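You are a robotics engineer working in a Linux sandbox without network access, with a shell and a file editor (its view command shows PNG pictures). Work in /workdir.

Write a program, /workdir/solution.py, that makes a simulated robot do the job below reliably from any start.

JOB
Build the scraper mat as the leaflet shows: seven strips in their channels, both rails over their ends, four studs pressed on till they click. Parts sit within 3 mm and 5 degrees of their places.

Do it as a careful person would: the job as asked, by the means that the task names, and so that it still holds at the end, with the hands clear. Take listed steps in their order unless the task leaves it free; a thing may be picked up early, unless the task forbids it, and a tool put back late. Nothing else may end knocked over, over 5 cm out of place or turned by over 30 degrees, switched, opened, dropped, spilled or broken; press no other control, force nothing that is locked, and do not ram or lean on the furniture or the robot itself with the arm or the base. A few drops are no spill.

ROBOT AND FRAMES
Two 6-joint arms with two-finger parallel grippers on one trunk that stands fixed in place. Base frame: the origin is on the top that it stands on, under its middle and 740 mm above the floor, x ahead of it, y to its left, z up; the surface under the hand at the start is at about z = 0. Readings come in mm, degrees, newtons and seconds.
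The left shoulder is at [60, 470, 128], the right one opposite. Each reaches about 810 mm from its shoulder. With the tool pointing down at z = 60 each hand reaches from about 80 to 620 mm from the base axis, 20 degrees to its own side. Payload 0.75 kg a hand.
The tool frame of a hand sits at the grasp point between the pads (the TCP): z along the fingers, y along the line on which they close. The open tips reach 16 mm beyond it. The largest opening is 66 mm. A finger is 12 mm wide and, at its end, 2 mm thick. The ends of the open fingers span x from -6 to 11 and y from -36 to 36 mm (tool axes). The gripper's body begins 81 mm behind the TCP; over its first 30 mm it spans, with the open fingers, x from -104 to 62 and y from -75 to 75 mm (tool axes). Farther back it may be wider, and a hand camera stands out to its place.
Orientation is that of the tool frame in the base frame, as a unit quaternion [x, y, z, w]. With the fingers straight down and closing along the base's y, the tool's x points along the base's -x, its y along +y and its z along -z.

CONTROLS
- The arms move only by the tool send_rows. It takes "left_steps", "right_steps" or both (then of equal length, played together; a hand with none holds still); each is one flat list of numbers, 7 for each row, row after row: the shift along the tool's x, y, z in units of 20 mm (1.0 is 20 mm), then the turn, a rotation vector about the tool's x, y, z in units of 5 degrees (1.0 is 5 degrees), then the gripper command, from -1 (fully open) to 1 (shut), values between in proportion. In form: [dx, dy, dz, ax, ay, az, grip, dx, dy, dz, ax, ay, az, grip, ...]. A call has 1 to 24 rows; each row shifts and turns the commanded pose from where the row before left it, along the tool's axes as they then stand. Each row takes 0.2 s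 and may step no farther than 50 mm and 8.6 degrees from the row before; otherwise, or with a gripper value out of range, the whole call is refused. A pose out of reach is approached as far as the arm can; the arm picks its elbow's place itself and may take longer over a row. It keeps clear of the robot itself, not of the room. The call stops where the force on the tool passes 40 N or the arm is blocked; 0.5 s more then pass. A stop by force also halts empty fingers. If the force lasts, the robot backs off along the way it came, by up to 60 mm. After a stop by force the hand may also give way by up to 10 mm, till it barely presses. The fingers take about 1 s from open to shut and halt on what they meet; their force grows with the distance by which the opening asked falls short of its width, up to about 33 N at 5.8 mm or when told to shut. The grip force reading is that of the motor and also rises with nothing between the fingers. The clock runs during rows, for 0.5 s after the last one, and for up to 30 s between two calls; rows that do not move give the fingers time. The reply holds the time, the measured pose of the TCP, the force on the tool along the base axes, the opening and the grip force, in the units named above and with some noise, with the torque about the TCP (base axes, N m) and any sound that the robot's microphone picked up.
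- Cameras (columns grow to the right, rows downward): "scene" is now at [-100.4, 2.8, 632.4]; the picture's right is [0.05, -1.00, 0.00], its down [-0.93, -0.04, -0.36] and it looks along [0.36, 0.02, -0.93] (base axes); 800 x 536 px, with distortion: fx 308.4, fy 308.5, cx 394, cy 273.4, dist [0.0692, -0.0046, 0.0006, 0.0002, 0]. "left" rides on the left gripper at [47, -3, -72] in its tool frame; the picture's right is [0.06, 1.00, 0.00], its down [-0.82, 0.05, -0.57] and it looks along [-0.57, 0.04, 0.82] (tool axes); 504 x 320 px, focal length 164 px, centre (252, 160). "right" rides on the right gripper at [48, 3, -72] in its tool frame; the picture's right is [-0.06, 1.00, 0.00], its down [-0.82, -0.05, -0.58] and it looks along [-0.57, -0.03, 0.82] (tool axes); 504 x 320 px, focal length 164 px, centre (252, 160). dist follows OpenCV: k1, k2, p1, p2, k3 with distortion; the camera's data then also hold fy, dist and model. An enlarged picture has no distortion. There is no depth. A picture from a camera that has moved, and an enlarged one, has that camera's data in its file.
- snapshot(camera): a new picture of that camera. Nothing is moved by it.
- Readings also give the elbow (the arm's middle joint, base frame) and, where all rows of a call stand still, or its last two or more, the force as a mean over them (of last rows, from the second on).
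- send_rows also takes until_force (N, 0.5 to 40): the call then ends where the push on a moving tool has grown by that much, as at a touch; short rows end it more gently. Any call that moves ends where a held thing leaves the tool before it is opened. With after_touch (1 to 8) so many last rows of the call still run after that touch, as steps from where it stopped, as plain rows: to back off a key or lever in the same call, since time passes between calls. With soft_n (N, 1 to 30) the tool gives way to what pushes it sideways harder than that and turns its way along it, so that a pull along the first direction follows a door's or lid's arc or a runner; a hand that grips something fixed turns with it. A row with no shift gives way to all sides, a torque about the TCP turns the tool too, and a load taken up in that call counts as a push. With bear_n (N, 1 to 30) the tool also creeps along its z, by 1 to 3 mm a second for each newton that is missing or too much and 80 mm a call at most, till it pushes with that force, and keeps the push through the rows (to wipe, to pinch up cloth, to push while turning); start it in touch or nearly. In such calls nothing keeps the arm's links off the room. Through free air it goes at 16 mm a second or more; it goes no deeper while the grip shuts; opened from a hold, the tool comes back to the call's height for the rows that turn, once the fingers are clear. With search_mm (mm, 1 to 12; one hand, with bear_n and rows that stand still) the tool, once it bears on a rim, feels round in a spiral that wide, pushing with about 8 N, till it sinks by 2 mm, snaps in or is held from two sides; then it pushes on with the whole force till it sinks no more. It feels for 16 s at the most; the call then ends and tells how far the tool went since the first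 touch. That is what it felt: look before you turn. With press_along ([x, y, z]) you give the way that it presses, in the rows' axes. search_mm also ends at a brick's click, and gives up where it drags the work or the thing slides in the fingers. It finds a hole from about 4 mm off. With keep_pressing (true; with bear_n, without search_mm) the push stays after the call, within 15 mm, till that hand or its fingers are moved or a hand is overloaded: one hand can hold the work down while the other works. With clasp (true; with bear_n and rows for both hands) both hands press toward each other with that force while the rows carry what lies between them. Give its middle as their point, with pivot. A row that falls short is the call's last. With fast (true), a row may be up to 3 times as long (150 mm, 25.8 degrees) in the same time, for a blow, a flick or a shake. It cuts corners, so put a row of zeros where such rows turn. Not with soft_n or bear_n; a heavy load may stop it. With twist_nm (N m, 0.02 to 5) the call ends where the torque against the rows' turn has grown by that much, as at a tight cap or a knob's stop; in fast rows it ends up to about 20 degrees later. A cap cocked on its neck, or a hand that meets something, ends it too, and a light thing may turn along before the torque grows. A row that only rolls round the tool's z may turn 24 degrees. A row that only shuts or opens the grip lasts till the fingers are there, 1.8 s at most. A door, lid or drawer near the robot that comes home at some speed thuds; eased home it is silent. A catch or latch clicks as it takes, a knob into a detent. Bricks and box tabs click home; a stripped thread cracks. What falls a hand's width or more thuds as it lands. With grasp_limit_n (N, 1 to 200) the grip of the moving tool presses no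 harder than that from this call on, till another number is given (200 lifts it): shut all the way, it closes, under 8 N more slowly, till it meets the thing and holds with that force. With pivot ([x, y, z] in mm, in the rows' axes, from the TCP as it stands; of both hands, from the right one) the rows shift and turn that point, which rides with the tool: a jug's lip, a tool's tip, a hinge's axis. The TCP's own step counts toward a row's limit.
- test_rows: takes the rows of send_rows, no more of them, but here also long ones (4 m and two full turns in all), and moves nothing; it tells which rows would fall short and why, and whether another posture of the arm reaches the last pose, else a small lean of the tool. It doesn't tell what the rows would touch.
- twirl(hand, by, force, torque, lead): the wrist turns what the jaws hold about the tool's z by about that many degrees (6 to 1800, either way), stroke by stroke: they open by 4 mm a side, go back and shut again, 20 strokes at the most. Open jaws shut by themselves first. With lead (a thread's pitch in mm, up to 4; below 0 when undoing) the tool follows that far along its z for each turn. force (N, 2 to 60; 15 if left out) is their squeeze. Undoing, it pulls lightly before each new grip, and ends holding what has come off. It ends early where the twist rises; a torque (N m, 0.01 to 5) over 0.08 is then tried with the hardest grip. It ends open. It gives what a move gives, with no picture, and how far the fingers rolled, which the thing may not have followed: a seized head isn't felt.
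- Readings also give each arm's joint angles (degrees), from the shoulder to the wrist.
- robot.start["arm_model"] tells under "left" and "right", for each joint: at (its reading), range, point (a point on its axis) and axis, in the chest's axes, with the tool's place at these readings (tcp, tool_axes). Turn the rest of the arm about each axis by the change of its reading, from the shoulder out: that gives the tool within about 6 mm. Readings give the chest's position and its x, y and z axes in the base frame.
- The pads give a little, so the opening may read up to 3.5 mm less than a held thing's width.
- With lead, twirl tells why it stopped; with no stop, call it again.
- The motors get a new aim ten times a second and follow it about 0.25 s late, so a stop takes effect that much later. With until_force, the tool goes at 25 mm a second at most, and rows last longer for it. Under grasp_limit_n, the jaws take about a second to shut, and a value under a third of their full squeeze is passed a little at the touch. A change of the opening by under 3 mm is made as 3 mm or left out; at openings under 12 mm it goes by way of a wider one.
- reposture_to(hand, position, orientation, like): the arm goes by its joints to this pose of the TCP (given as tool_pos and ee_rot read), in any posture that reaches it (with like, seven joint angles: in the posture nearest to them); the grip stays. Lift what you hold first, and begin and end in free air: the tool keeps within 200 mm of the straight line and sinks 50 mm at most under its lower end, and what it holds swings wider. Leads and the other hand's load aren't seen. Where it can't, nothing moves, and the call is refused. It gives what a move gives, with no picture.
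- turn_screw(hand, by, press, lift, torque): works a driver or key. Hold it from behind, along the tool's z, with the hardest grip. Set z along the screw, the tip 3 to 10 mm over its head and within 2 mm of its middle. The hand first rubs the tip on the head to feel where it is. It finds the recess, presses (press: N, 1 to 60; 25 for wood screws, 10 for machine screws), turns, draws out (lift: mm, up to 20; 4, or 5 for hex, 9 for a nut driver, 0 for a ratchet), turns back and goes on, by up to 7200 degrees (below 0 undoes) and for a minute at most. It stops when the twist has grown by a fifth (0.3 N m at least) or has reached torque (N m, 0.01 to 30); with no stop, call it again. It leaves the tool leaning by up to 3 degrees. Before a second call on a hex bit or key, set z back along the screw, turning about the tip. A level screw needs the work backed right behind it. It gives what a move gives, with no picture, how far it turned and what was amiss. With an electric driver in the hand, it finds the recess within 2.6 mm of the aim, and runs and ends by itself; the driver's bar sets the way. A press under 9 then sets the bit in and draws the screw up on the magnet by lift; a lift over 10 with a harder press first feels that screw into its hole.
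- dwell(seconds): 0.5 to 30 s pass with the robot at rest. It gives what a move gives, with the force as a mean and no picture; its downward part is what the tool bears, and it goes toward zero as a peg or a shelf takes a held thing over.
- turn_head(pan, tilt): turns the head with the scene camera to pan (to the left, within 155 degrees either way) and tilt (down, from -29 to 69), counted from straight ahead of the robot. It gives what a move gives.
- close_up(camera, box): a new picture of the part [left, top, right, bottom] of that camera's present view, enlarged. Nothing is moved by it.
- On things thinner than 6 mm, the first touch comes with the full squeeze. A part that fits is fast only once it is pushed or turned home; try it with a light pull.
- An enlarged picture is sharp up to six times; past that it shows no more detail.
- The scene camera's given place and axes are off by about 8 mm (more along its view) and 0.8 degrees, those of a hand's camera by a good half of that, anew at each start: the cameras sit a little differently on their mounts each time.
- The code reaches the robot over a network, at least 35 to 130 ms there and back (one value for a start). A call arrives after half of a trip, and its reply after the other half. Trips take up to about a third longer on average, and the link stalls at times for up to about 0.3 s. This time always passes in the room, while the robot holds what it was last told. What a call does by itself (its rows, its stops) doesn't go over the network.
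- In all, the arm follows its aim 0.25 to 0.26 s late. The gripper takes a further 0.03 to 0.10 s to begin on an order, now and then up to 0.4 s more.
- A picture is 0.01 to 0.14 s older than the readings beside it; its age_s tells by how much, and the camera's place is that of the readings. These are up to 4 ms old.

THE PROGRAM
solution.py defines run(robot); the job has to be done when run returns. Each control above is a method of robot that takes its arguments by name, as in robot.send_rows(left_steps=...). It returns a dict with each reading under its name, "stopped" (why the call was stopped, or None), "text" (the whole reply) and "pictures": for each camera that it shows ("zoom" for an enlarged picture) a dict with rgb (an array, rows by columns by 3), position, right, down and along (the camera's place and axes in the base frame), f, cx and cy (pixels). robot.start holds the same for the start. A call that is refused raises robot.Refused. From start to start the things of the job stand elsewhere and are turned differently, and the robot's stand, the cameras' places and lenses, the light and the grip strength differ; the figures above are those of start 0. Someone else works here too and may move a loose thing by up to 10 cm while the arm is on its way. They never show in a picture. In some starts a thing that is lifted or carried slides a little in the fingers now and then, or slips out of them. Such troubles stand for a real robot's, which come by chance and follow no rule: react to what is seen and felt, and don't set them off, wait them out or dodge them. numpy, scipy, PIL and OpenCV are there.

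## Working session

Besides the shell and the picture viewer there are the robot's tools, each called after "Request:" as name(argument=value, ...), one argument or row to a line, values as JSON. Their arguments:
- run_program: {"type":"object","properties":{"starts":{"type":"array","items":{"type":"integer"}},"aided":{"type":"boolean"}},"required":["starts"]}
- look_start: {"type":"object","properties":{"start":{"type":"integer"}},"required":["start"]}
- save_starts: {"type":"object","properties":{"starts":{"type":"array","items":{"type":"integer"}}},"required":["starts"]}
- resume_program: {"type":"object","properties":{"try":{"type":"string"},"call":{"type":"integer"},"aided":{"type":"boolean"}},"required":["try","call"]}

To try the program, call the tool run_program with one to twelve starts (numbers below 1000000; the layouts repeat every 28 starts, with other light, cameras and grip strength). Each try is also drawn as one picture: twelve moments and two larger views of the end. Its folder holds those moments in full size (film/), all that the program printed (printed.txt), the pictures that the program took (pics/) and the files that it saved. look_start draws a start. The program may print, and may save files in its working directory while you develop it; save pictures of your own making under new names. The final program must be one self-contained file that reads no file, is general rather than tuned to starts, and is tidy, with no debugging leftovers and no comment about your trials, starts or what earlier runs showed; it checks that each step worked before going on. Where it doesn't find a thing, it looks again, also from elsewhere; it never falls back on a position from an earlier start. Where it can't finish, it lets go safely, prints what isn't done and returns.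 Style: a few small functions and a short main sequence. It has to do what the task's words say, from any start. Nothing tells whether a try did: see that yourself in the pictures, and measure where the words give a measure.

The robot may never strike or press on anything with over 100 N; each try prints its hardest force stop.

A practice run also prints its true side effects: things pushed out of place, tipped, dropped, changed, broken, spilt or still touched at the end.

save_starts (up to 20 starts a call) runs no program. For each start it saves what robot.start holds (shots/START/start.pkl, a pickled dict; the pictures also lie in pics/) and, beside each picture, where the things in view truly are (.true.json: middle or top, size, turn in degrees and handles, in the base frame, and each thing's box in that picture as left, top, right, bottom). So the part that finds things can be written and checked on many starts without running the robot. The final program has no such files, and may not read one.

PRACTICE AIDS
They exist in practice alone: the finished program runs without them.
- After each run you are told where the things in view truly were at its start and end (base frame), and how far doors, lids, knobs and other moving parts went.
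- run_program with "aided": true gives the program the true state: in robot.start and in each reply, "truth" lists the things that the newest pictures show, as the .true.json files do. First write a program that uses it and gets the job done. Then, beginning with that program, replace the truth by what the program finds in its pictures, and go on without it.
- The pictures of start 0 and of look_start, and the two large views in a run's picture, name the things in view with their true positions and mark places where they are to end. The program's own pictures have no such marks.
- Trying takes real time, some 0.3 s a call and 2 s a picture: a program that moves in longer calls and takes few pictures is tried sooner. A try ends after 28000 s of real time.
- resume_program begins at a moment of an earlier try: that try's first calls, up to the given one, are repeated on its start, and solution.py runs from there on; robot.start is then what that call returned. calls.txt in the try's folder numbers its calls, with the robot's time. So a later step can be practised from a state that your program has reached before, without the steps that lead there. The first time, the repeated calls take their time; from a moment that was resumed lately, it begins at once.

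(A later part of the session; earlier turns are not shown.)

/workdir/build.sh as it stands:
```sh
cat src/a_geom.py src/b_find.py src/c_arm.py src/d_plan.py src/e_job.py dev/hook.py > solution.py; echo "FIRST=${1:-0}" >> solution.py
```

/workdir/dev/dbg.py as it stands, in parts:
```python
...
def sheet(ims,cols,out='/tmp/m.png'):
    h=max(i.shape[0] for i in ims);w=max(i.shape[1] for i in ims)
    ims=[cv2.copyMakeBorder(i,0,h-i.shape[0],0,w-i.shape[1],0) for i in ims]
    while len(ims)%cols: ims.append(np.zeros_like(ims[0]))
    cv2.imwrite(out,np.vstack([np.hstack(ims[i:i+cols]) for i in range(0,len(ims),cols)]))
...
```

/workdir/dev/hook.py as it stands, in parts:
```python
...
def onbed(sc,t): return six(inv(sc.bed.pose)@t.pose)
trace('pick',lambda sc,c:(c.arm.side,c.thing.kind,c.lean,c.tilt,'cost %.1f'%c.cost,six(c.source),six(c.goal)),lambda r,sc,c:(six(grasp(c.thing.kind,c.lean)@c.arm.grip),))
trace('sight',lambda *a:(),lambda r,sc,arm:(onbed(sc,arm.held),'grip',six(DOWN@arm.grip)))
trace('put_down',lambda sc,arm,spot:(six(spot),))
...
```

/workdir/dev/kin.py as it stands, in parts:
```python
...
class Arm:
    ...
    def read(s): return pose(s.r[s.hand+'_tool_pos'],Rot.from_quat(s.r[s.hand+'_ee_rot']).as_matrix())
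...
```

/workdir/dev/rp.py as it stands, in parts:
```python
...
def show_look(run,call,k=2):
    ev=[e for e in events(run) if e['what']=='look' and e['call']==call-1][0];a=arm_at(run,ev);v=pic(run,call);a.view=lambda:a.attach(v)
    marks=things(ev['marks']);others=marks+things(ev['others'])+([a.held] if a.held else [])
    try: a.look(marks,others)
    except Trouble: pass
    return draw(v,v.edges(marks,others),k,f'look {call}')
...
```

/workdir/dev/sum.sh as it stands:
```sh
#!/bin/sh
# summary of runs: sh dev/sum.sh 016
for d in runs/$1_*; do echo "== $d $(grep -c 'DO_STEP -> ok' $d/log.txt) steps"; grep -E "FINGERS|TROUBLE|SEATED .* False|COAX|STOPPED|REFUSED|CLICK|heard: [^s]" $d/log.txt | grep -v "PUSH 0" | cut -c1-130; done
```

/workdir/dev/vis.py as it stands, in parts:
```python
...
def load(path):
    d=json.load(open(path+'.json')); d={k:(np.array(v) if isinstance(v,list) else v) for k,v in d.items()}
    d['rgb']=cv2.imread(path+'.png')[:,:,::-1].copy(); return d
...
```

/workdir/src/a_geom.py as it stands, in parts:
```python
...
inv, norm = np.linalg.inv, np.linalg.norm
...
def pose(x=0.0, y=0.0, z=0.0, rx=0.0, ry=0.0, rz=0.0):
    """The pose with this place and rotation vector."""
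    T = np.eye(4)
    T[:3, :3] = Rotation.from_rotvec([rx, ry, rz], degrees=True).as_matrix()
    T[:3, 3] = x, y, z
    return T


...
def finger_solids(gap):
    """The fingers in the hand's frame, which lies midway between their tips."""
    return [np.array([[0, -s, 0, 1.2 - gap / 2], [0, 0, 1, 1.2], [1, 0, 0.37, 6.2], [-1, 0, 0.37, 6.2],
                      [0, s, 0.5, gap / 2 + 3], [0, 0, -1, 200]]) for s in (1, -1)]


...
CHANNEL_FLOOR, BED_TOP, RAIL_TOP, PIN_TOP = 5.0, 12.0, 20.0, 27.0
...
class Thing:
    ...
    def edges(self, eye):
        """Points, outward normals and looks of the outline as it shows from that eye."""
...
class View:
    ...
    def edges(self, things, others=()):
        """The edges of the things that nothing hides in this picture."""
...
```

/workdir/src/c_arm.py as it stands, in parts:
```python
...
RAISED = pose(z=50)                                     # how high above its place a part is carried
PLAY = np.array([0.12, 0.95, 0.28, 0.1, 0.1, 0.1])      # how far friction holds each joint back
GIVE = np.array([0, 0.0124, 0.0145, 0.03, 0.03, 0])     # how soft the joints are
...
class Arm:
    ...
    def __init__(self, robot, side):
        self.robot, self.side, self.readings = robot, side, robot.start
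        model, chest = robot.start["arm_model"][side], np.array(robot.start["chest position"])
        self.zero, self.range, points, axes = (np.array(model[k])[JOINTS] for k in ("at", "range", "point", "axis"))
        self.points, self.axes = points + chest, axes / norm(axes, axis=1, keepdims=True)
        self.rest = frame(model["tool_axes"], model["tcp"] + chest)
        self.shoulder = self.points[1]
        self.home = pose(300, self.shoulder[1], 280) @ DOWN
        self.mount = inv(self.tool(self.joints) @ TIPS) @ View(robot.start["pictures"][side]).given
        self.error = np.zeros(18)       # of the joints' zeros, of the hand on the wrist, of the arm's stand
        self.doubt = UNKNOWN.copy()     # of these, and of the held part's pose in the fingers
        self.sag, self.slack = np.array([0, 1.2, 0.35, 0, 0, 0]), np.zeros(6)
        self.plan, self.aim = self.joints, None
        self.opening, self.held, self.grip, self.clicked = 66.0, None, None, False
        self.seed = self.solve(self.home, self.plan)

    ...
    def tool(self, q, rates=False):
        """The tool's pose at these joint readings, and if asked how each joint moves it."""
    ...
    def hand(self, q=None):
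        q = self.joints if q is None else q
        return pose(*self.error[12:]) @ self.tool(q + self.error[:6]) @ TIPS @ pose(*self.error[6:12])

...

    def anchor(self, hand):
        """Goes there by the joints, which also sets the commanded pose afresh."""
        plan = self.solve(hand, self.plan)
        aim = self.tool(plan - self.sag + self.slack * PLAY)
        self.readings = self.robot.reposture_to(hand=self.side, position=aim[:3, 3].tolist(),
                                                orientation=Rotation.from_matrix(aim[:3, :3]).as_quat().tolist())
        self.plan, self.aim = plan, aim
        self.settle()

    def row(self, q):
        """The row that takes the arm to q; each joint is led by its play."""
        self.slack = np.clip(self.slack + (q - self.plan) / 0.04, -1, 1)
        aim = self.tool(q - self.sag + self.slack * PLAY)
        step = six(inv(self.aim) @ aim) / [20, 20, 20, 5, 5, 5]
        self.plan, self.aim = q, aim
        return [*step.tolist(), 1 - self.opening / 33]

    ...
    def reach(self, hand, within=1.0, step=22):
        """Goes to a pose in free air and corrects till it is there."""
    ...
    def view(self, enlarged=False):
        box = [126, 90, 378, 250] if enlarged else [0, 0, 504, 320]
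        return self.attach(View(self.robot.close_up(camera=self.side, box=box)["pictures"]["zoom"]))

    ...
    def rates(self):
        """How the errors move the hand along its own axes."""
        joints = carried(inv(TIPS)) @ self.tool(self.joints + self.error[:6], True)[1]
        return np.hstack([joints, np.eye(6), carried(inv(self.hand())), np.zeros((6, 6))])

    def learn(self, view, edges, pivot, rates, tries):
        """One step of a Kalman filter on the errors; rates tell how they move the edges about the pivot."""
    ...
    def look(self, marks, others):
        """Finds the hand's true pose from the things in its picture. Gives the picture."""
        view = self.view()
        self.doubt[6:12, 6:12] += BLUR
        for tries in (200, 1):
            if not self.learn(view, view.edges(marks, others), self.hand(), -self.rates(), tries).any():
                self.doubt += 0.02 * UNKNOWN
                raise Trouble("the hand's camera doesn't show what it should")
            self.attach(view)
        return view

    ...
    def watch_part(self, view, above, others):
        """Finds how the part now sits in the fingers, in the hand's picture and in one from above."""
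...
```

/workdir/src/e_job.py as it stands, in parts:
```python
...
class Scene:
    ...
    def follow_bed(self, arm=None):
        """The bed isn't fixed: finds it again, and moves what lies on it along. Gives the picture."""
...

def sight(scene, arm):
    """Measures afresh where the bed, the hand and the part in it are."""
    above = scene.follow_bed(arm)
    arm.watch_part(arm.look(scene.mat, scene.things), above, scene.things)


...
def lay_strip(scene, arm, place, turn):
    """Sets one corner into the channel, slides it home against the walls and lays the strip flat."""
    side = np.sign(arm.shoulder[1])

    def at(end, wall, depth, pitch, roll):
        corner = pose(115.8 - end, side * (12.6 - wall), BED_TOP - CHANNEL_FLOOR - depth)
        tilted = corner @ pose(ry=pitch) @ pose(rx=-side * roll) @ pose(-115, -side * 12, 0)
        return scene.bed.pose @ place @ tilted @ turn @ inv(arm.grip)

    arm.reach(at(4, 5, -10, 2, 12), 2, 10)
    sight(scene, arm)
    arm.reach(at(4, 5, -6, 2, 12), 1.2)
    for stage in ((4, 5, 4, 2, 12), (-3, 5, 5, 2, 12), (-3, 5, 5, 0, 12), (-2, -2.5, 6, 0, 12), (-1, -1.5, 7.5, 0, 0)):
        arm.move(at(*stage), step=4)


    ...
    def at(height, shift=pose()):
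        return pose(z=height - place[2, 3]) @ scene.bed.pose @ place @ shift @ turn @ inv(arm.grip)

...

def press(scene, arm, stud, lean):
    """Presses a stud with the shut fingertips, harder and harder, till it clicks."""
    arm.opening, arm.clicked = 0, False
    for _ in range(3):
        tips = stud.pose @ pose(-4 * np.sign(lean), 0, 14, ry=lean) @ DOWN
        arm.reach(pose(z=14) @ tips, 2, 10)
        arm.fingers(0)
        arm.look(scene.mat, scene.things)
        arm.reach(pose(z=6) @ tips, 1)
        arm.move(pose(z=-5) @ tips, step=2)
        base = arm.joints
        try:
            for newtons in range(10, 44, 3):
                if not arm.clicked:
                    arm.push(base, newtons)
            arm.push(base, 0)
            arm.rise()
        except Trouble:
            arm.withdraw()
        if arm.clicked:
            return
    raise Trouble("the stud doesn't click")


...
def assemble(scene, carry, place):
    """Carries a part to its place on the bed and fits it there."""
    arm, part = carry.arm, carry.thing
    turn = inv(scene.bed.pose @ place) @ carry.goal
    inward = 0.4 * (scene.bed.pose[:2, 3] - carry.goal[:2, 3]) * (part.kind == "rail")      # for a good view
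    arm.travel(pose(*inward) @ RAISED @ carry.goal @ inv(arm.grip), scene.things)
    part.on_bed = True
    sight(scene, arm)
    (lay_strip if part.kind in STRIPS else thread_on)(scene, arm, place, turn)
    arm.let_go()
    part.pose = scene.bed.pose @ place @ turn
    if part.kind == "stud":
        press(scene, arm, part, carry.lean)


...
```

View /workdir/runs/016_start105/film.png

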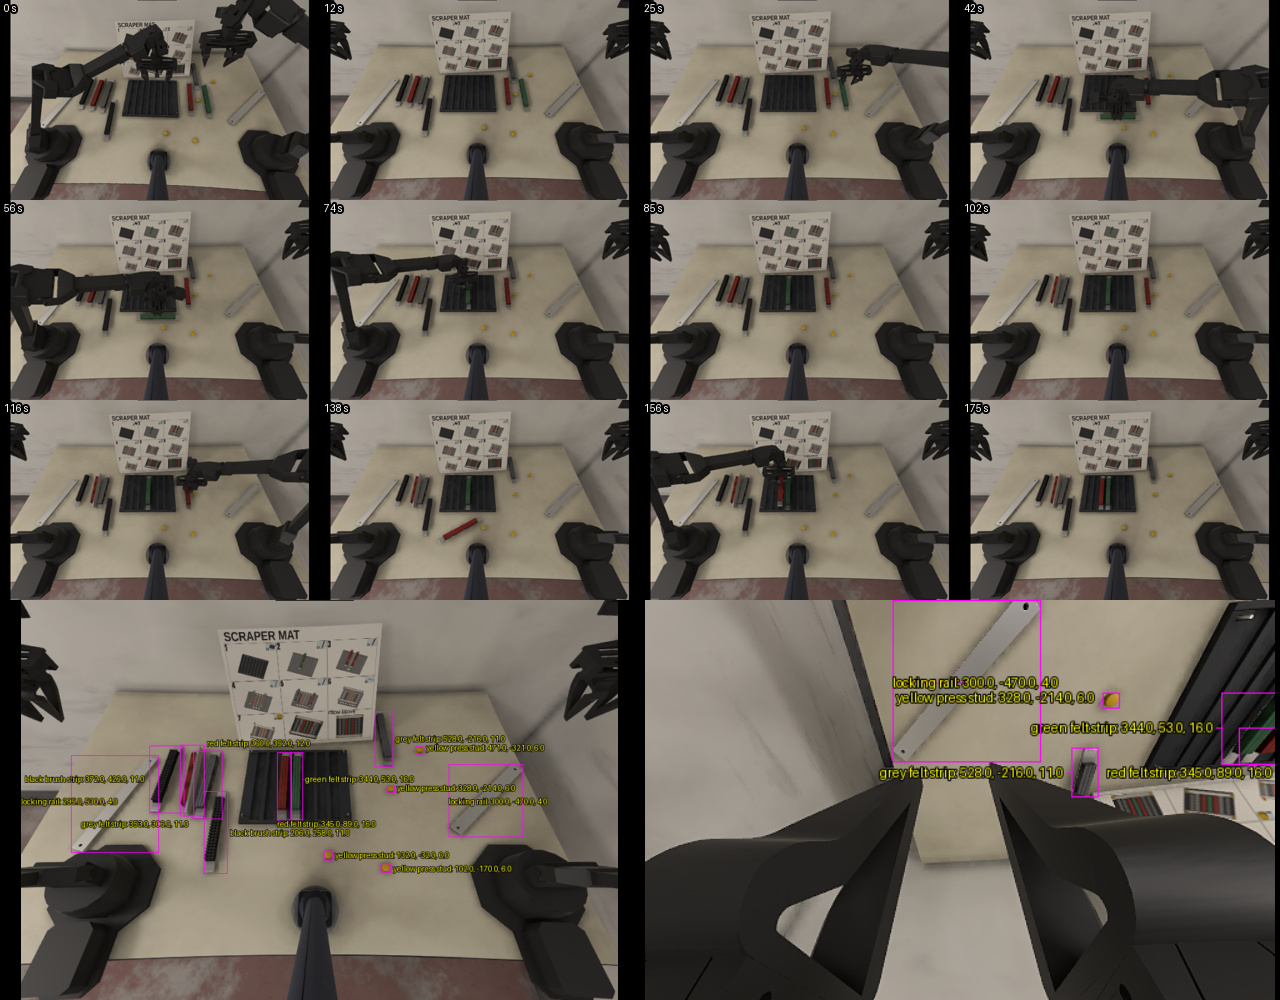

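```bash
cd /workdir && p(){ awk -F'[][]' -v a=$2 -v b=$3 '($2>=a && $2<=b)' runs/016_start$1/log.txt | grep -v "refit \(stud\|leaf\)" | cut -c1-${4:-170}; echo; }; p 106 74 86 | grep -v "refit \(red\|brush\|grey\|rail\)"; p 107 217 220 | grep  "brush\|bed"; p 108 189 192 | grep "brush\|bed"; p 110 90 93 | grep "red\|bed"; p 107 543 554; p 108 370 375; p 110 340 347
```

```text
[74]   l 1 at [346.3  52.5  34. ] off [-0.1  0.8 -0.8] [ 0.2  0.1 -0. ] dq [-0.05  0.08  0.02 -0.01  0.12 -0.03] F [-1.1 -0.2 -7.2] gap 22.0 33.2 t 71.3
[75]   l 3 at [348.1  50.9  29.5] off [ 1.7 -0.9  4.7] [-0.5 -0.3 -0. ] dq [-0.14 -0.38 -0.24  0.13  0.11 -0.22] F [ 1.5 -2.   5.3] gap 22.0 33.2 t 72.5
[76]   l 2 at [350.2  51.5  27. ] off [-3.1 -0.2  3.1] [-0.3  0.3  0. ] dq [ 0.1  -0.56  0.39  0.49  0.16 -0.04] F [-14.6  13.   -0.3] gap 22.0 32.7 t 73.4
[77]   l 2 at [350.1  50.4  22.1] off [-2.7 -1.2  2.3] [-0.2  0.7  0.4] dq [ 0.07 -0.15 -0.16  0.65  0.54  0.26] F [  6.9 -10.   -0.5] gap 22.0 33.7 t 74.4
[78]   l 2 at [350.4  55.3  21.4] off [-1.5 -3.9  2.6] [-0.4 -0.2 -0.5] dq [ 0.35 -0.08 -0.34  0.17 -0.03 -0.25] F [  9.3 -15.3  -2.3] gap 22.0 33.2 t 75.4
[79]   l 7 at [351.7  53.8  20.7] off [ 0.8 -1.9  5.7] [-0.7 -0.1 -0.2] dq [-0.07 -0.45 -0.35  0.3   0.18 -0.37] F [-10.9  14.2   2.6] gap 22.0 33.0 t 77.3
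[79] LAY_STRIP -> [ 2.7  0.1 10.2 -0.7 -0.1 -0.2]
[80]   l 1 at [352.6  52.9  20. ] off [ 0.9 -0.9 -0.7] [-0.1  0.2  0.1] dq [-0.1  0.3 -0.4  0.2  0.1 -0.1] F [-5.9  6.9 -3.7] gap 31.8 0.0 t 78.1
[81]   l 6 at [353.4  54.   69.2] off [ 0.8  1.1 -0.8] [-0.  -0.1 -0.2] dq [-0.11 -0.14  0.39 -0.09 -0.35 -0.34] F [-1.7 -0.2 -7.2] gap 31.8 0.1 t 79.8
[82]   l 22 at [295.8 470.1 288.5] off [-4.2  0.1  8.5] [-0.  -1.6  0.1] dq [-0.03 -1.5  -0.45  0.02  0.32  0.04] F [ 1.5 -0.2 -7.3] gap 31.8 0.0 t 85.0
[83]   refit bed match 1.00 0.99 moved [ 0.08  0.31  0.    0.   -0.   -0.  ] at [350.1  54.3   0.    0.    0.   -0.6]
[83]   refit green match 0.57 0.67 moved [ 3.31  0.35  0.   -0.    0.    0.36] at [353.4  54.6   5.    0.    0.   -0.3]
[83] SEATED green False
[84]   refit bed match 1.00 0.99 moved [ 0.   -0.03  0.    0.   -0.   -0.  ] at [350.1  54.3   0.    0.    0.   -0.6]
[85]   refit green match 1.00 0.99 moved [ 1.15 -0.51  6.26 -2.92 -1.06  0.27] at [351.3  53.8  11.3  -2.9  -1.   -0.3]
[85] PICK left green 0 0 cost 0.6 [351.3  53.8  11.3  -2.9  -1.   -0.3] [350.1  54.3   5.    0.    0.   -0.6]
[86]   l 22 at [348.9  55.9  72. ] off [ -2.1   1.5 -11.3] [ 0.9  0.5 -0.1] dq [ 0.15  0.8   0.8  -0.13 -0.55  0.05] F [-10.1  14.2  -3. ] gap 40.9 0.1 t 90.9

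[217]   refit bed match 0.97 1.00 moved [-0.01  0.03  0.    0.   -0.   -0.  ] at [344.8  85.7   0.    0.   -0.   -0.3]
[217]   refit brush match 0.02 0.88 moved [-0.39  0.25 -0.   -0.    0.    0.24] at [344.1  13.9   5.    0.   -0.   -0. ]
[217] SEATED brush False
[218]   refit bed match 0.97 1.00 moved [-0. -0.  0.  0. -0. -0.] at [344.8  85.7   0.    0.   -0.   -0.3]
[219]   refit brush match 0.96 1.00 moved [ 2.69 -0.    9.75  0.09 -0.87  0.24] at [347.2  13.6  14.7   0.1  -0.9  -0. ]
[219] PICK left brush -12 0 cost 1.6 [347.2  13.6  14.7   0.1  -0.9  -0. ] [344.5  13.7   5.    0.   -0.   -0.3]
[189]   refit bed match 1.00 0.99 moved [-0.02  0.12  0.    0.   -0.    0.  ] at [354.7 117.6   0.    0.    0.    0.7]
[189]   refit brush match 0.57 0.96 moved [ 3.07  1.42  0.   -0.    0.    0.49] at [356.9 191.1   5.    0.    0.    1.2]
[189] SEATED brush False
[190]   refit bed match 1.00 0.98 moved [-0.    0.01  0.    0.   -0.    0.  ] at [354.7 117.6   0.    0.    0.    0.7]
[191]   refit brush match 1.00 0.99 moved [-0.77 -0.18 -0.    0.   -0.   -0.02] at [323.5 306.6   0.    0.    0.    1.6]
[191]   refit brush match 0.96 1.00 moved [ 1.49 -0.23  5.65 -0.68 -1.19  0.18] at [355.3 189.4  10.7  -0.7  -1.2   0.9]
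[191] PICK left brush 0 0 cost 0.5 [355.3 189.4  10.7  -0.7  -1.2   0.9] [353.8 189.6   5.    0.    0.    0.7]
[90]   refit bed match 1.00 0.99 moved [ 0.05  0.25 -0.    0.   -0.   -0.01] at [341.8   5.4  -0.   -0.    0.    0.6]
[90]   refit red match 0.59 0.70 moved [ 3.43  0.21  0.   -0.    0.    0.26] at [344.8  41.7   5.   -0.    0.    0.9]
[90] SEATED red False
[91]   refit bed match 1.00 0.99 moved [-0.   -0.02 -0.    0.   -0.    0.  ] at [341.8   5.4  -0.   -0.    0.    0.6]
[92]   refit red match 1.00 0.98 moved [ 1.13 -0.54  6.58 -3.54 -1.03  0.17] at [342.5  40.9  11.6  -3.5  -1.    0.8]
[92]   refit red match 1.00 0.99 moved [-0.82 -0.06 -0.   -0.   -0.    0.11] at [ 363.2 -186.4   -0.     0.     0.    -5.2]
[92] PICK left red 0 0 cost 0.7 [342.5  40.9  11.6  -3.5  -1.    0.8] [341.4  41.4   5.   -0.    0.    0.6]
[543]   r 1 at [451.6 -52.6  34.1] off [-1.  -0.2 -1.8] [-0.1  0.2  0.4] dq [-0.02  0.07  0.18  0.24 -0.05 -0.49] F [ 1.  2. -5.] gap 18.8 32.9 t 644.5
[544]   r 1 at [453.2 -51.8  37.5] off [0.7 0.7 1.6] [ 0.  -0.3 -0.1] dq [ 0.08 -0.03 -0.22 -0.26  0.05  0.21] F [-0.4 -1.3 -6.5] gap 18.8 32.9 t 645.4
[545]   r 1 at [451.3 -53.9  32.4] off [-1.3 -1.4 -3.5] [-0.   0.5 -0.2] dq [-0.12 -0.03  0.68  0.34 -0.35  0.01] F [11.9 15.   0.4] gap 18.8 32.9 t 646.2
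[546]   r 1 at [453.3 -52.2  37.9] off [0.7 0.2 2. ] [ 0.  -0.1  0.1] dq [-0.02 -0.03 -0.32 -0.06  0.25 -0.09] F [-6.5 -8.5 -4.1] gap 18.8 32.9 t 647.1
[547]   r 5 at [453.  -50.5  34.1] off [0.4 1.9 4.2] [ 0.4 -0.3  0.3] dq [ 0.08 -0.25 -0.3   0.06  0.05 -0.23] F [2.1 2.2 4.6] gap 18.8 33.0 t 648.8
[548]   r 3 at [453.5 -49.7  29.9] off [0.9 2.7 8. ] [ 0.6 -0.5  0.2] dq [ 0.08 -0.5  -0.52  0.08  0.22 -0.18] F [ 5.5  5.3 12.5] gap 18.8 32.8 t 650.0
[548] THREAD_ON -> [ 110.  -135.3   24.     0.4   -0.7   40.2]
[549]   r 1 at [453.7 -49.5  29. ] off [ 0.2  0.2 -0.9] [-0.1  0.1 -0.1] dq [ 0.   0.2 -0.2  0.   0.1  0.1] F [-5.2 -7.8 -4.6] gap 28.9 0.0 t 650.8
[550]   r 6 at [453.9 -48.9  77.6] off [ 0.2  0.6 -1.4] [-0.1  0.2  0.2] dq [-0.    0.41 -0.52  0.08  0.31 -0.18] F [ 0.8  0.6 -7.8] gap 28.9 0.1 t 652.6
[550] PRESS
[551]   r 3 at [455.6 -49.3  55.6] off [-0.   0.5  7.6] [ 0.5 -0.5  0. ] dq [ 0.07 -0.87  0.23 -0.1  -0.06  0.06] F [1.6 2.7 5.2] gap 0.0 25.5 t 653.9
[552]   r 1 at [455.5 -49.5  48.5] off [-0.2  0.4  0.6] [ 0.1 -0.2  0. ] dq [ 0.07 -0.17  0.23 -0.1  -0.26  0.06] F [-11.4 -13.1  -1.2] gap 0.0 25.5 t 654.7
[553]   r 1 at [455.4 -49.6  47.5] off [-0.1 -0.1 -1. ] [-0.1  0.1  0. ] dq [0.  0.1 0.  0.  0.  0. ] F [-11.5 -14.5  -1.6] gap 0.0 25.6 t 655.5
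[554]   learn r 200 match 0.00 0.00 0 shift [0. 0. 0.] [0. 0. 0.] 
[554] TROUBLE in press the hand's camera doesn't show what it should
[554] RECOVER

[370]   r 1 at [245.3 116.7  34.9] off [-0.  -0.2  1.7] [ 0.1 -0.2 -0.1] dq [ 0.07 -0.26  0.16 -0.28 -0.07  0.22] F [ -5.3 -17.6  -1.1] gap 31.4 26.3 t 427.9
[371]   r 1 at [244.1 116.2  33.2] off [-1.2 -0.7 -0.1] [-0.2  0.1  0.2] dq [ 0.07 -0.06  0.06  0.02  0.23 -0.08] F [ -7.2 -19.3  -1.5] gap 31.4 26.3 t 428.7
[372]   r 1 at [245.  118.3  34.1] off [-0.4  1.4  0.9] [0.5 0.1 0. ] dq [-0.03 -0.06  0.06  0.42 -0.37 -0.28] F [-2.9 -7.7  0.8] gap 31.4 26.4 t 429.5
[373]   r 1 at [246.9 115.3  33. ] off [ 1.6 -1.6 -0.2] [-0.3 -0.  -0.3] dq [-0.13 -0.06  0.06 -0.28  0.23  0.32] F [ -6.4 -18.3  -2. ] gap 31.4 25.7 t 430.2
[373] SIGHT
[374]   refit bed match 1.00 0.90 moved [ 0.01 -0.01  0.    0.   -0.    0.01] at [354.5 117.5   0.    0.   -0.    0.7]
[375]   learn r 200 match 0.00 0.00 111 shift [0. 0. 0.] [-0. -0. -0.] [-0.  0.  0. -0.  0. -0.]
[375] TROUBLE in sight the hand's camera doesn't show what it should
[375] TROUBLE in thread_on the hand's camera doesn't show what it should
[375] RECOVER

[340]   r 24 at [275.5   3.2  65. ] off [-0.8 -1.4 -0.6] [-0.4  0.1 -0.1] dq [ 0.04  0.06  0.03 -0.05  0.38  0.16] F [ -8.2 -18.6  -4. ] gap 31.2 33.1 t 380.2
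[340] SIGHT
[341]   refit bed match 1.00 1.00 moved [ 0.    0.04 -0.    0.   -0.    0.01] at [341.8   5.5  -0.    0.   -0.    0.6]
[342]   learn r 200 match 0.71 0.74 345 shift [-3.3 -1.5  1.9] [ 0.34  0.07 -0.22] [ 0.  0.  0.  0. -0.  0.]
[342]   learn r 1 match 0.71 0.90 317 shift [-0.2 -0.1 -0.2] [ 0.09 -0.09 -0.  ] [ 0.  0.  0.  0. -0.  0.]
[342]   learn r 100 match 1.00 0.95 119 shift [0. 0. 0.] [0. 0. 0.] [ 0.3 -0.  -0.2  0.   0.2  0. ]
[342]   learn r 100 match 1.00 1.00 82 shift [0.2 0.1 0.1] [-0.13  0.07  0.02] [ 1.9 -0.1 -0.2  0.1  0.3  0.1]
[342] SIGHT -> [-69.5  -0.7  62.7  -0.3   0.7  89.8] grip [ 2.4 -0.1 -4.1  0.1  0.6  0.1]
[342] THREAD_ON
[343]   r 5 at [235.3   2.4  36.1] off [ 2.6  0.4 -5. ] [-0.3  0.   0.3] dq [-0.22  0.8  -0.41 -0.1  -0.09 -0.51] F [ 5.2 11.4 -4. ] gap 31.2 33.7 t 382.3
[344]   r 1 at [232.2   3.2  39.1] off [-0.5  1.3 -2. ] [ 0.   0.3 -0.2] dq [-0.02  0.4  -0.31  0.3   0.01  0.09] F [ 7.6 16.7 -4. ] gap 31.2 33.1 t 383.0
[345]   r 1 at [232.9   2.3  41.7] off [0.1 0.3 0.7] [-0.2 -0.1  0.1] dq [ 0.08  0.1  -0.31 -0.2   0.31  0.09] F [ 7.3 17.1 -4.5] gap 31.2 33.3 t 383.8
[345] SIGHT
[346]   refit bed match 1.00 0.83 moved [-0.    0.03 -0.    0.   -0.   -0.01] at [341.8   5.5  -0.    0.   -0.    0.5]
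[347]   learn r 200 match 0.00 0.00 146 shift [0. 0. 0.] [ 0. -0. -0.] [ 0. -0.  0. -0. -0. -0.]
[347] TROUBLE in sight the hand's camera doesn't show what it should
[347] TROUBLE in thread_on the hand's camera doesn't show what it should
[347] RECOVER
```

```bash
cd /workdir && cat > /tmp/a.py <<'E'
exec(open('/workdir/dev/rp.py').read())
sheet([show_look('runs/016_start108',375,1.5),show_look('runs/016_start110',347,1.5),show_look('runs/016_start110',342,1.5),show_look('runs/016_start107',554,1.5)],2)
E
python3 /tmp/a.py
```

```text
(no output)
```

View /tmp/m.png

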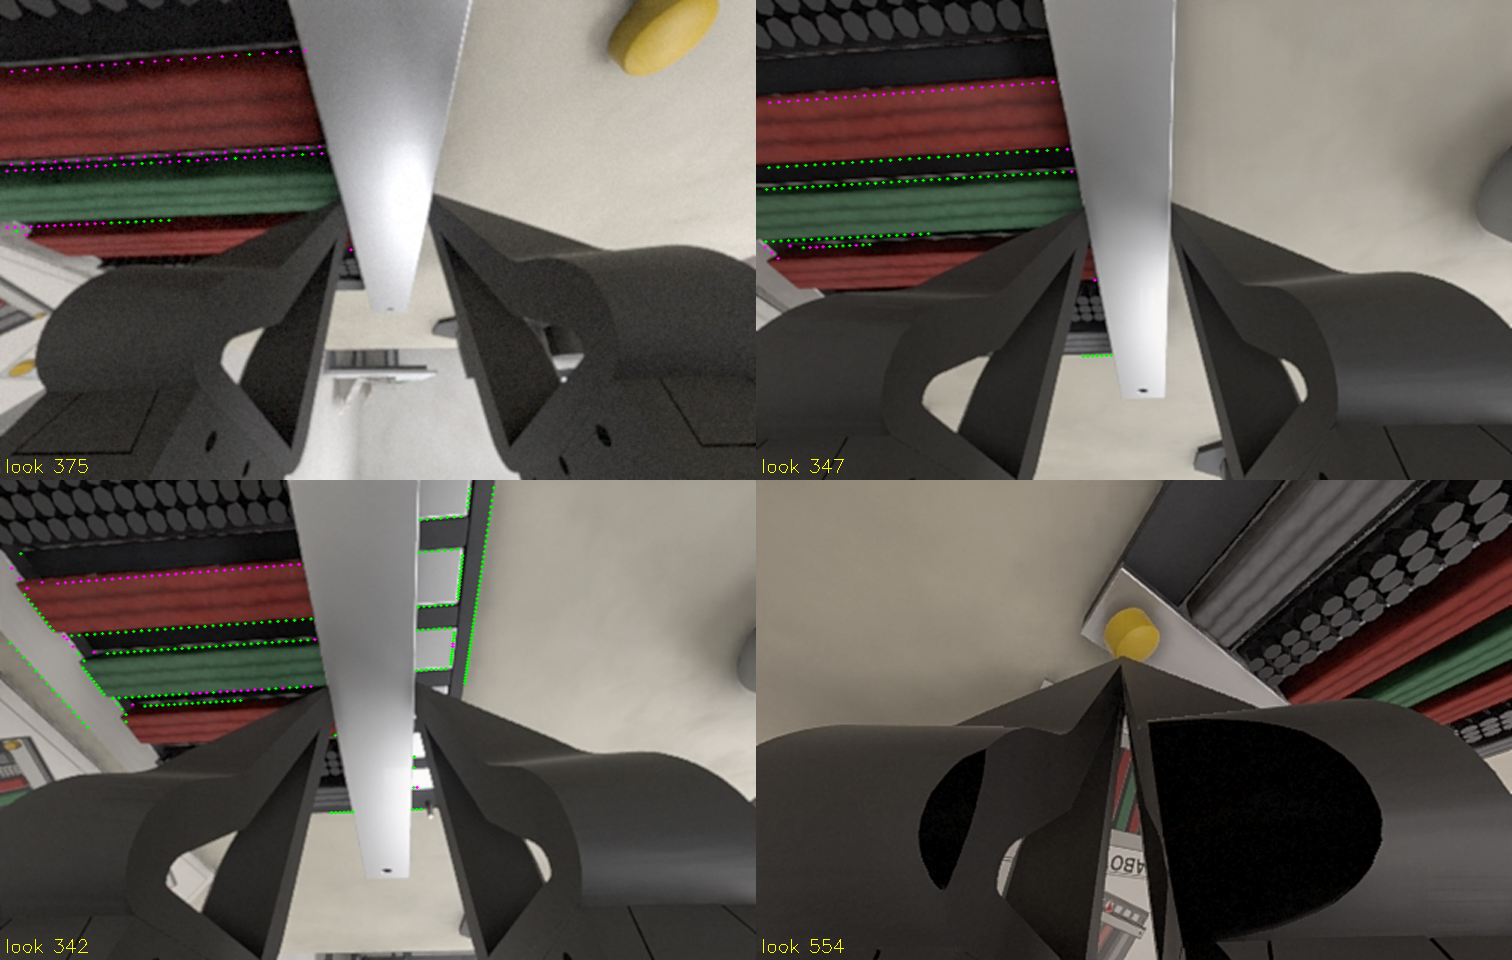

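```bash
cd /workdir && cat > /tmp/a.py <<'E'
import pickle,glob,numpy as np
np.set_printoptions(precision=2,suppress=True,linewidth=200)
for run in sorted(glob.glob('runs/016_*')):
  L=pickle.load(open(run+'/log.pkl','rb'))
  for side in('left','right'):
    E=[l for l in L if l['side']==side]
    rows=[]
    for p,l in zip(E,E[1:]):
        if l['hand'][2,3]<38: continue
        sy=470 if side=='left' else -470
        r=np.hypot(l['hand'][0,3]-60,l['hand'][1,3]-sy)
        rows.append(np.r_[r,l['q']-l['cmd'],l['slack'],l['q']-p['q'],l['held'] is not None])
    R=np.array(rows);out=[]
    for j in (0,1,2,3,4):
        k=(abs(R[:,13+j])>.5)&(abs(R[:,7+j])>.99)
        X=np.c_[np.ones(k.sum()),(R[k,0]-450)/150,-R[k,7+j],-R[k,7+j]*(R[k,0]-450)/150];y=R[k,1+j]
        c=np.linalg.lstsq(X,y,rcond=None)[0];out.append(f'j{j} {c} sd {np.std(y-X@c):.2f}' if j in(1,2) else f'j{j} {c[[0,2]]} {np.std(y-X@c):.2f}')
    print(run[-3:],side[0],k.sum(),' | '.join(out))
E
python3 /tmp/a.py
```

```text
105 l 15 j0 [-0.12  0.25] 0.16 | j1 [1.26 0.47 1.17 0.47] sd 0.20 | j2 [ 0.45 -0.01  0.45 -0.01] sd 0.25 | j3 [31.43 31.4 ] 0.00 | j4 [-0.13  0.16] 0.16
105 r 10 j0 [-0.78 -0.65] 0.06 | j1 [1.42 0.65 1.19 0.09] sd 0.10 | j2 [ 0.4  -0.08  0.4  -0.08] sd 0.16 | j3 [-0.45  0.32] 0.01 | j4 [-0.24  0.17] 0.14
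106 l 75 j0 [-0.01  0.16] 0.23 | j1 [1.21 0.52 1.09 0.23] sd 0.27 | j2 [ 0.32 -0.11  0.52  0.22] sd 0.40 | j3 [-0.11  0.19] 0.19 | j4 [0.12 0.26] 0.26
106 r 44 j0 [-0.12  0.18] 0.20 | j1 [1.46 0.45 1.08 0.14] sd 0.30 | j2 [ 0.45 -0.2   0.42  0.11] sd 0.38 | j3 [0.19 0.1 ] 0.33 | j4 [-0.08  0.23] 0.27
107 l 74 j0 [-0.01  0.17] 0.13 | j1 [1.27 0.43 1.2  0.2 ] sd 0.17 | j2 [0.21 0.08 0.49 0.05] sd 0.28 | j3 [0.06 0.11] 0.23 | j4 [0.34 0.33] 0.27
107 r 95 j0 [0.02 0.19] 0.14 | j1 [1.17 0.48 1.15 0.24] sd 0.18 | j2 [ 0.53  0.13  0.44 -0.01] sd 0.40 | j3 [-0.04  0.07] 0.14 | j4 [-0.    0.32] 0.28
108 l 70 j0 [-0.05  0.2 ] 0.12 | j1 [1.56 0.48 1.13 0.23] sd 0.20 | j2 [0.15 0.   0.52 0.01] sd 0.24 | j3 [-0.08  0.17] 0.21 | j4 [0.09 0.26] 0.19
108 r 51 j0 [0.01 0.22] 0.15 | j1 [1.29 0.5  1.1  0.25] sd 0.17 | j2 [ 0.23 -0.03  0.54 -0.04] sd 0.23 | j3 [0.01 0.16] 0.19 | j4 [0.07 0.18] 0.23
109 l 37 j0 [0.03 0.24] 0.17 | j1 [1.32 0.47 1.24 0.26] sd 0.16 | j2 [ 0.3  -0.05  0.6   0.09] sd 0.25 | j3 [-128.7  -128.62] 0.07 | j4 [0.04 0.27] 0.20
109 r 67 j0 [0.02 0.14] 0.23 | j1 [1.2  0.34 0.99 0.18] sd 0.35 | j2 [ 0.46  0.06  0.36 -0.01] sd 0.27 | j3 [-0.02  0.09] 0.17 | j4 [-0.06  0.18] 0.18
110 l 49 j0 [0.12 0.24] 0.23 | j1 [1.38 0.47 1.08 0.28] sd 0.25 | j2 [ 0.12  0.05  0.51 -0.02] sd 0.44 | j3 [-0.17  0.17] 0.21 | j4 [0.15 0.32] 0.29
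110 r 77 j0 [-0.01  0.17] 0.19 | j1 [1.36 0.55 1.17 0.25] sd 0.25 | j2 [ 0.26 -0.08  0.51 -0.01] sd 0.43 | j3 [-0.11  0.11] 0.28 | j4 [0.14 0.36] 0.32
```

```bash
cd /workdir && python3 - <<'E'
def sub(f,a,b):
    s=open(f).read(); assert s.count(a)==1,(f,a,s.count(a)); open(f,'w').write(s.replace(a,b))
A,B,C,D,J='src/a_geom.py','src/b_find.py','src/c_arm.py','src/d_plan.py','src/e_job.py'
sub(A,"[0, 0, -1, 200]])","[0, 0, -1, 70]])")
sub(C,"PLAY = np.array([0.12, 0.95, 0.28, 0.1, 0.1, 0.1])      # how far","PLAY = np.array([0.14, 1.03, 0.33, 0.1, 0.14, 0.1])     # how far")
sub(C,"np.array([0, 1.2, 0.35, 0, 0, 0])","np.array([0, 1.3, 0.3, 0, 0, 0])")
sub(C,'''    def anchor(self, hand):''','''    def command(self, q):
        """The pose to command for these joint readings: each joint is led by its sag and its play."""
        lead = self.slack * PLAY - self.sag
        lead[1] += (0.23 * self.slack[1] - 0.47) * (norm(self.tool(q)[:2, 3] - self.shoulder[:2]) - 450) / 150
        return self.tool(q + lead)

    def anchor(self, hand):''')
sub(C,"aim = self.tool(plan - self.sag + self.slack * PLAY)","aim = self.command(plan)")
sub(C,"aim = self.tool(q - self.sag + self.slack * PLAY)","aim = self.command(q)")
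sub(C,'''"""The row that takes the arm to q; each joint is led by its play."""''','''"""The row that takes the arm to q."""''')
sub(C,'''            if not self.learn(view, view.edges(marks, others), self.hand(), -self.rates(), tries).any():
''','''            edges = view.edges(marks, others)
            if len(edges) > 10 and not self.learn(view, edges, self.hand(), -self.rates(), tries).any():
''')
sub(J,'''def sight(scene, arm):
    """Measures afresh where the bed, the hand and the part in it are."""
    above = scene.follow_bed(arm)
    arm.watch_part(arm.look(scene.mat, scene.things), above, scene.things)
''','''def sight(scene, arm, bed_hidden=False):
    """Measures afresh where the bed, the hand and the part in it are."""
    above = scene.follow_bed(arm)
    arm.watch_part(arm.view() if bed_hidden else arm.look(scene.mat, scene.things), above, scene.things)
''')
sub(J,'''            sight(scene, arm)
            arm.reach(at(PIN_TOP + 3), within)''','''            sight(scene, arm, arm.held.kind == "rail")
            arm.reach(at(PIN_TOP + 3), within)''')
sub(J,"        arm.look(scene.mat, scene.things)\n        arm.reach(pose(z=6)","        arm.reach(pose(z=6)")
sub(J,"def press(scene, arm, stud, lean):","def press(arm, stud, lean):")
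sub(J,"press(scene, arm, part, carry.lean)","press(arm, part, carry.lean)")
sub(J,"((4, 5, 4, 2, 12), (-3, 5, 5, 2, 12), (-3, 5, 5, 0, 12), (-2, -2.5, 6, 0, 12), (-1, -1.5, 7.5, 0, 0))","((4, 5, 6, 2, 12), (-3, 5, 6.5, 2, 12), (-3, 5, 6.5, 0, 12), (-2, -2.5, 7, 0, 12), (-1, -1.5, 8, 0, 0))")
sub('dev/hook.py',"lambda r,sc,arm:(onbed(sc,arm.held),'grip'","lambda r,sc,arm,*a:(onbed(sc,arm.held),'grip'")
E
sh build.sh 0 && python3 -c "import solution"; sed -i 's/FINGERS|/FINGERS .* False|/; s/|CLICK|/|/' dev/sum.sh
```

```text
(no output)
```

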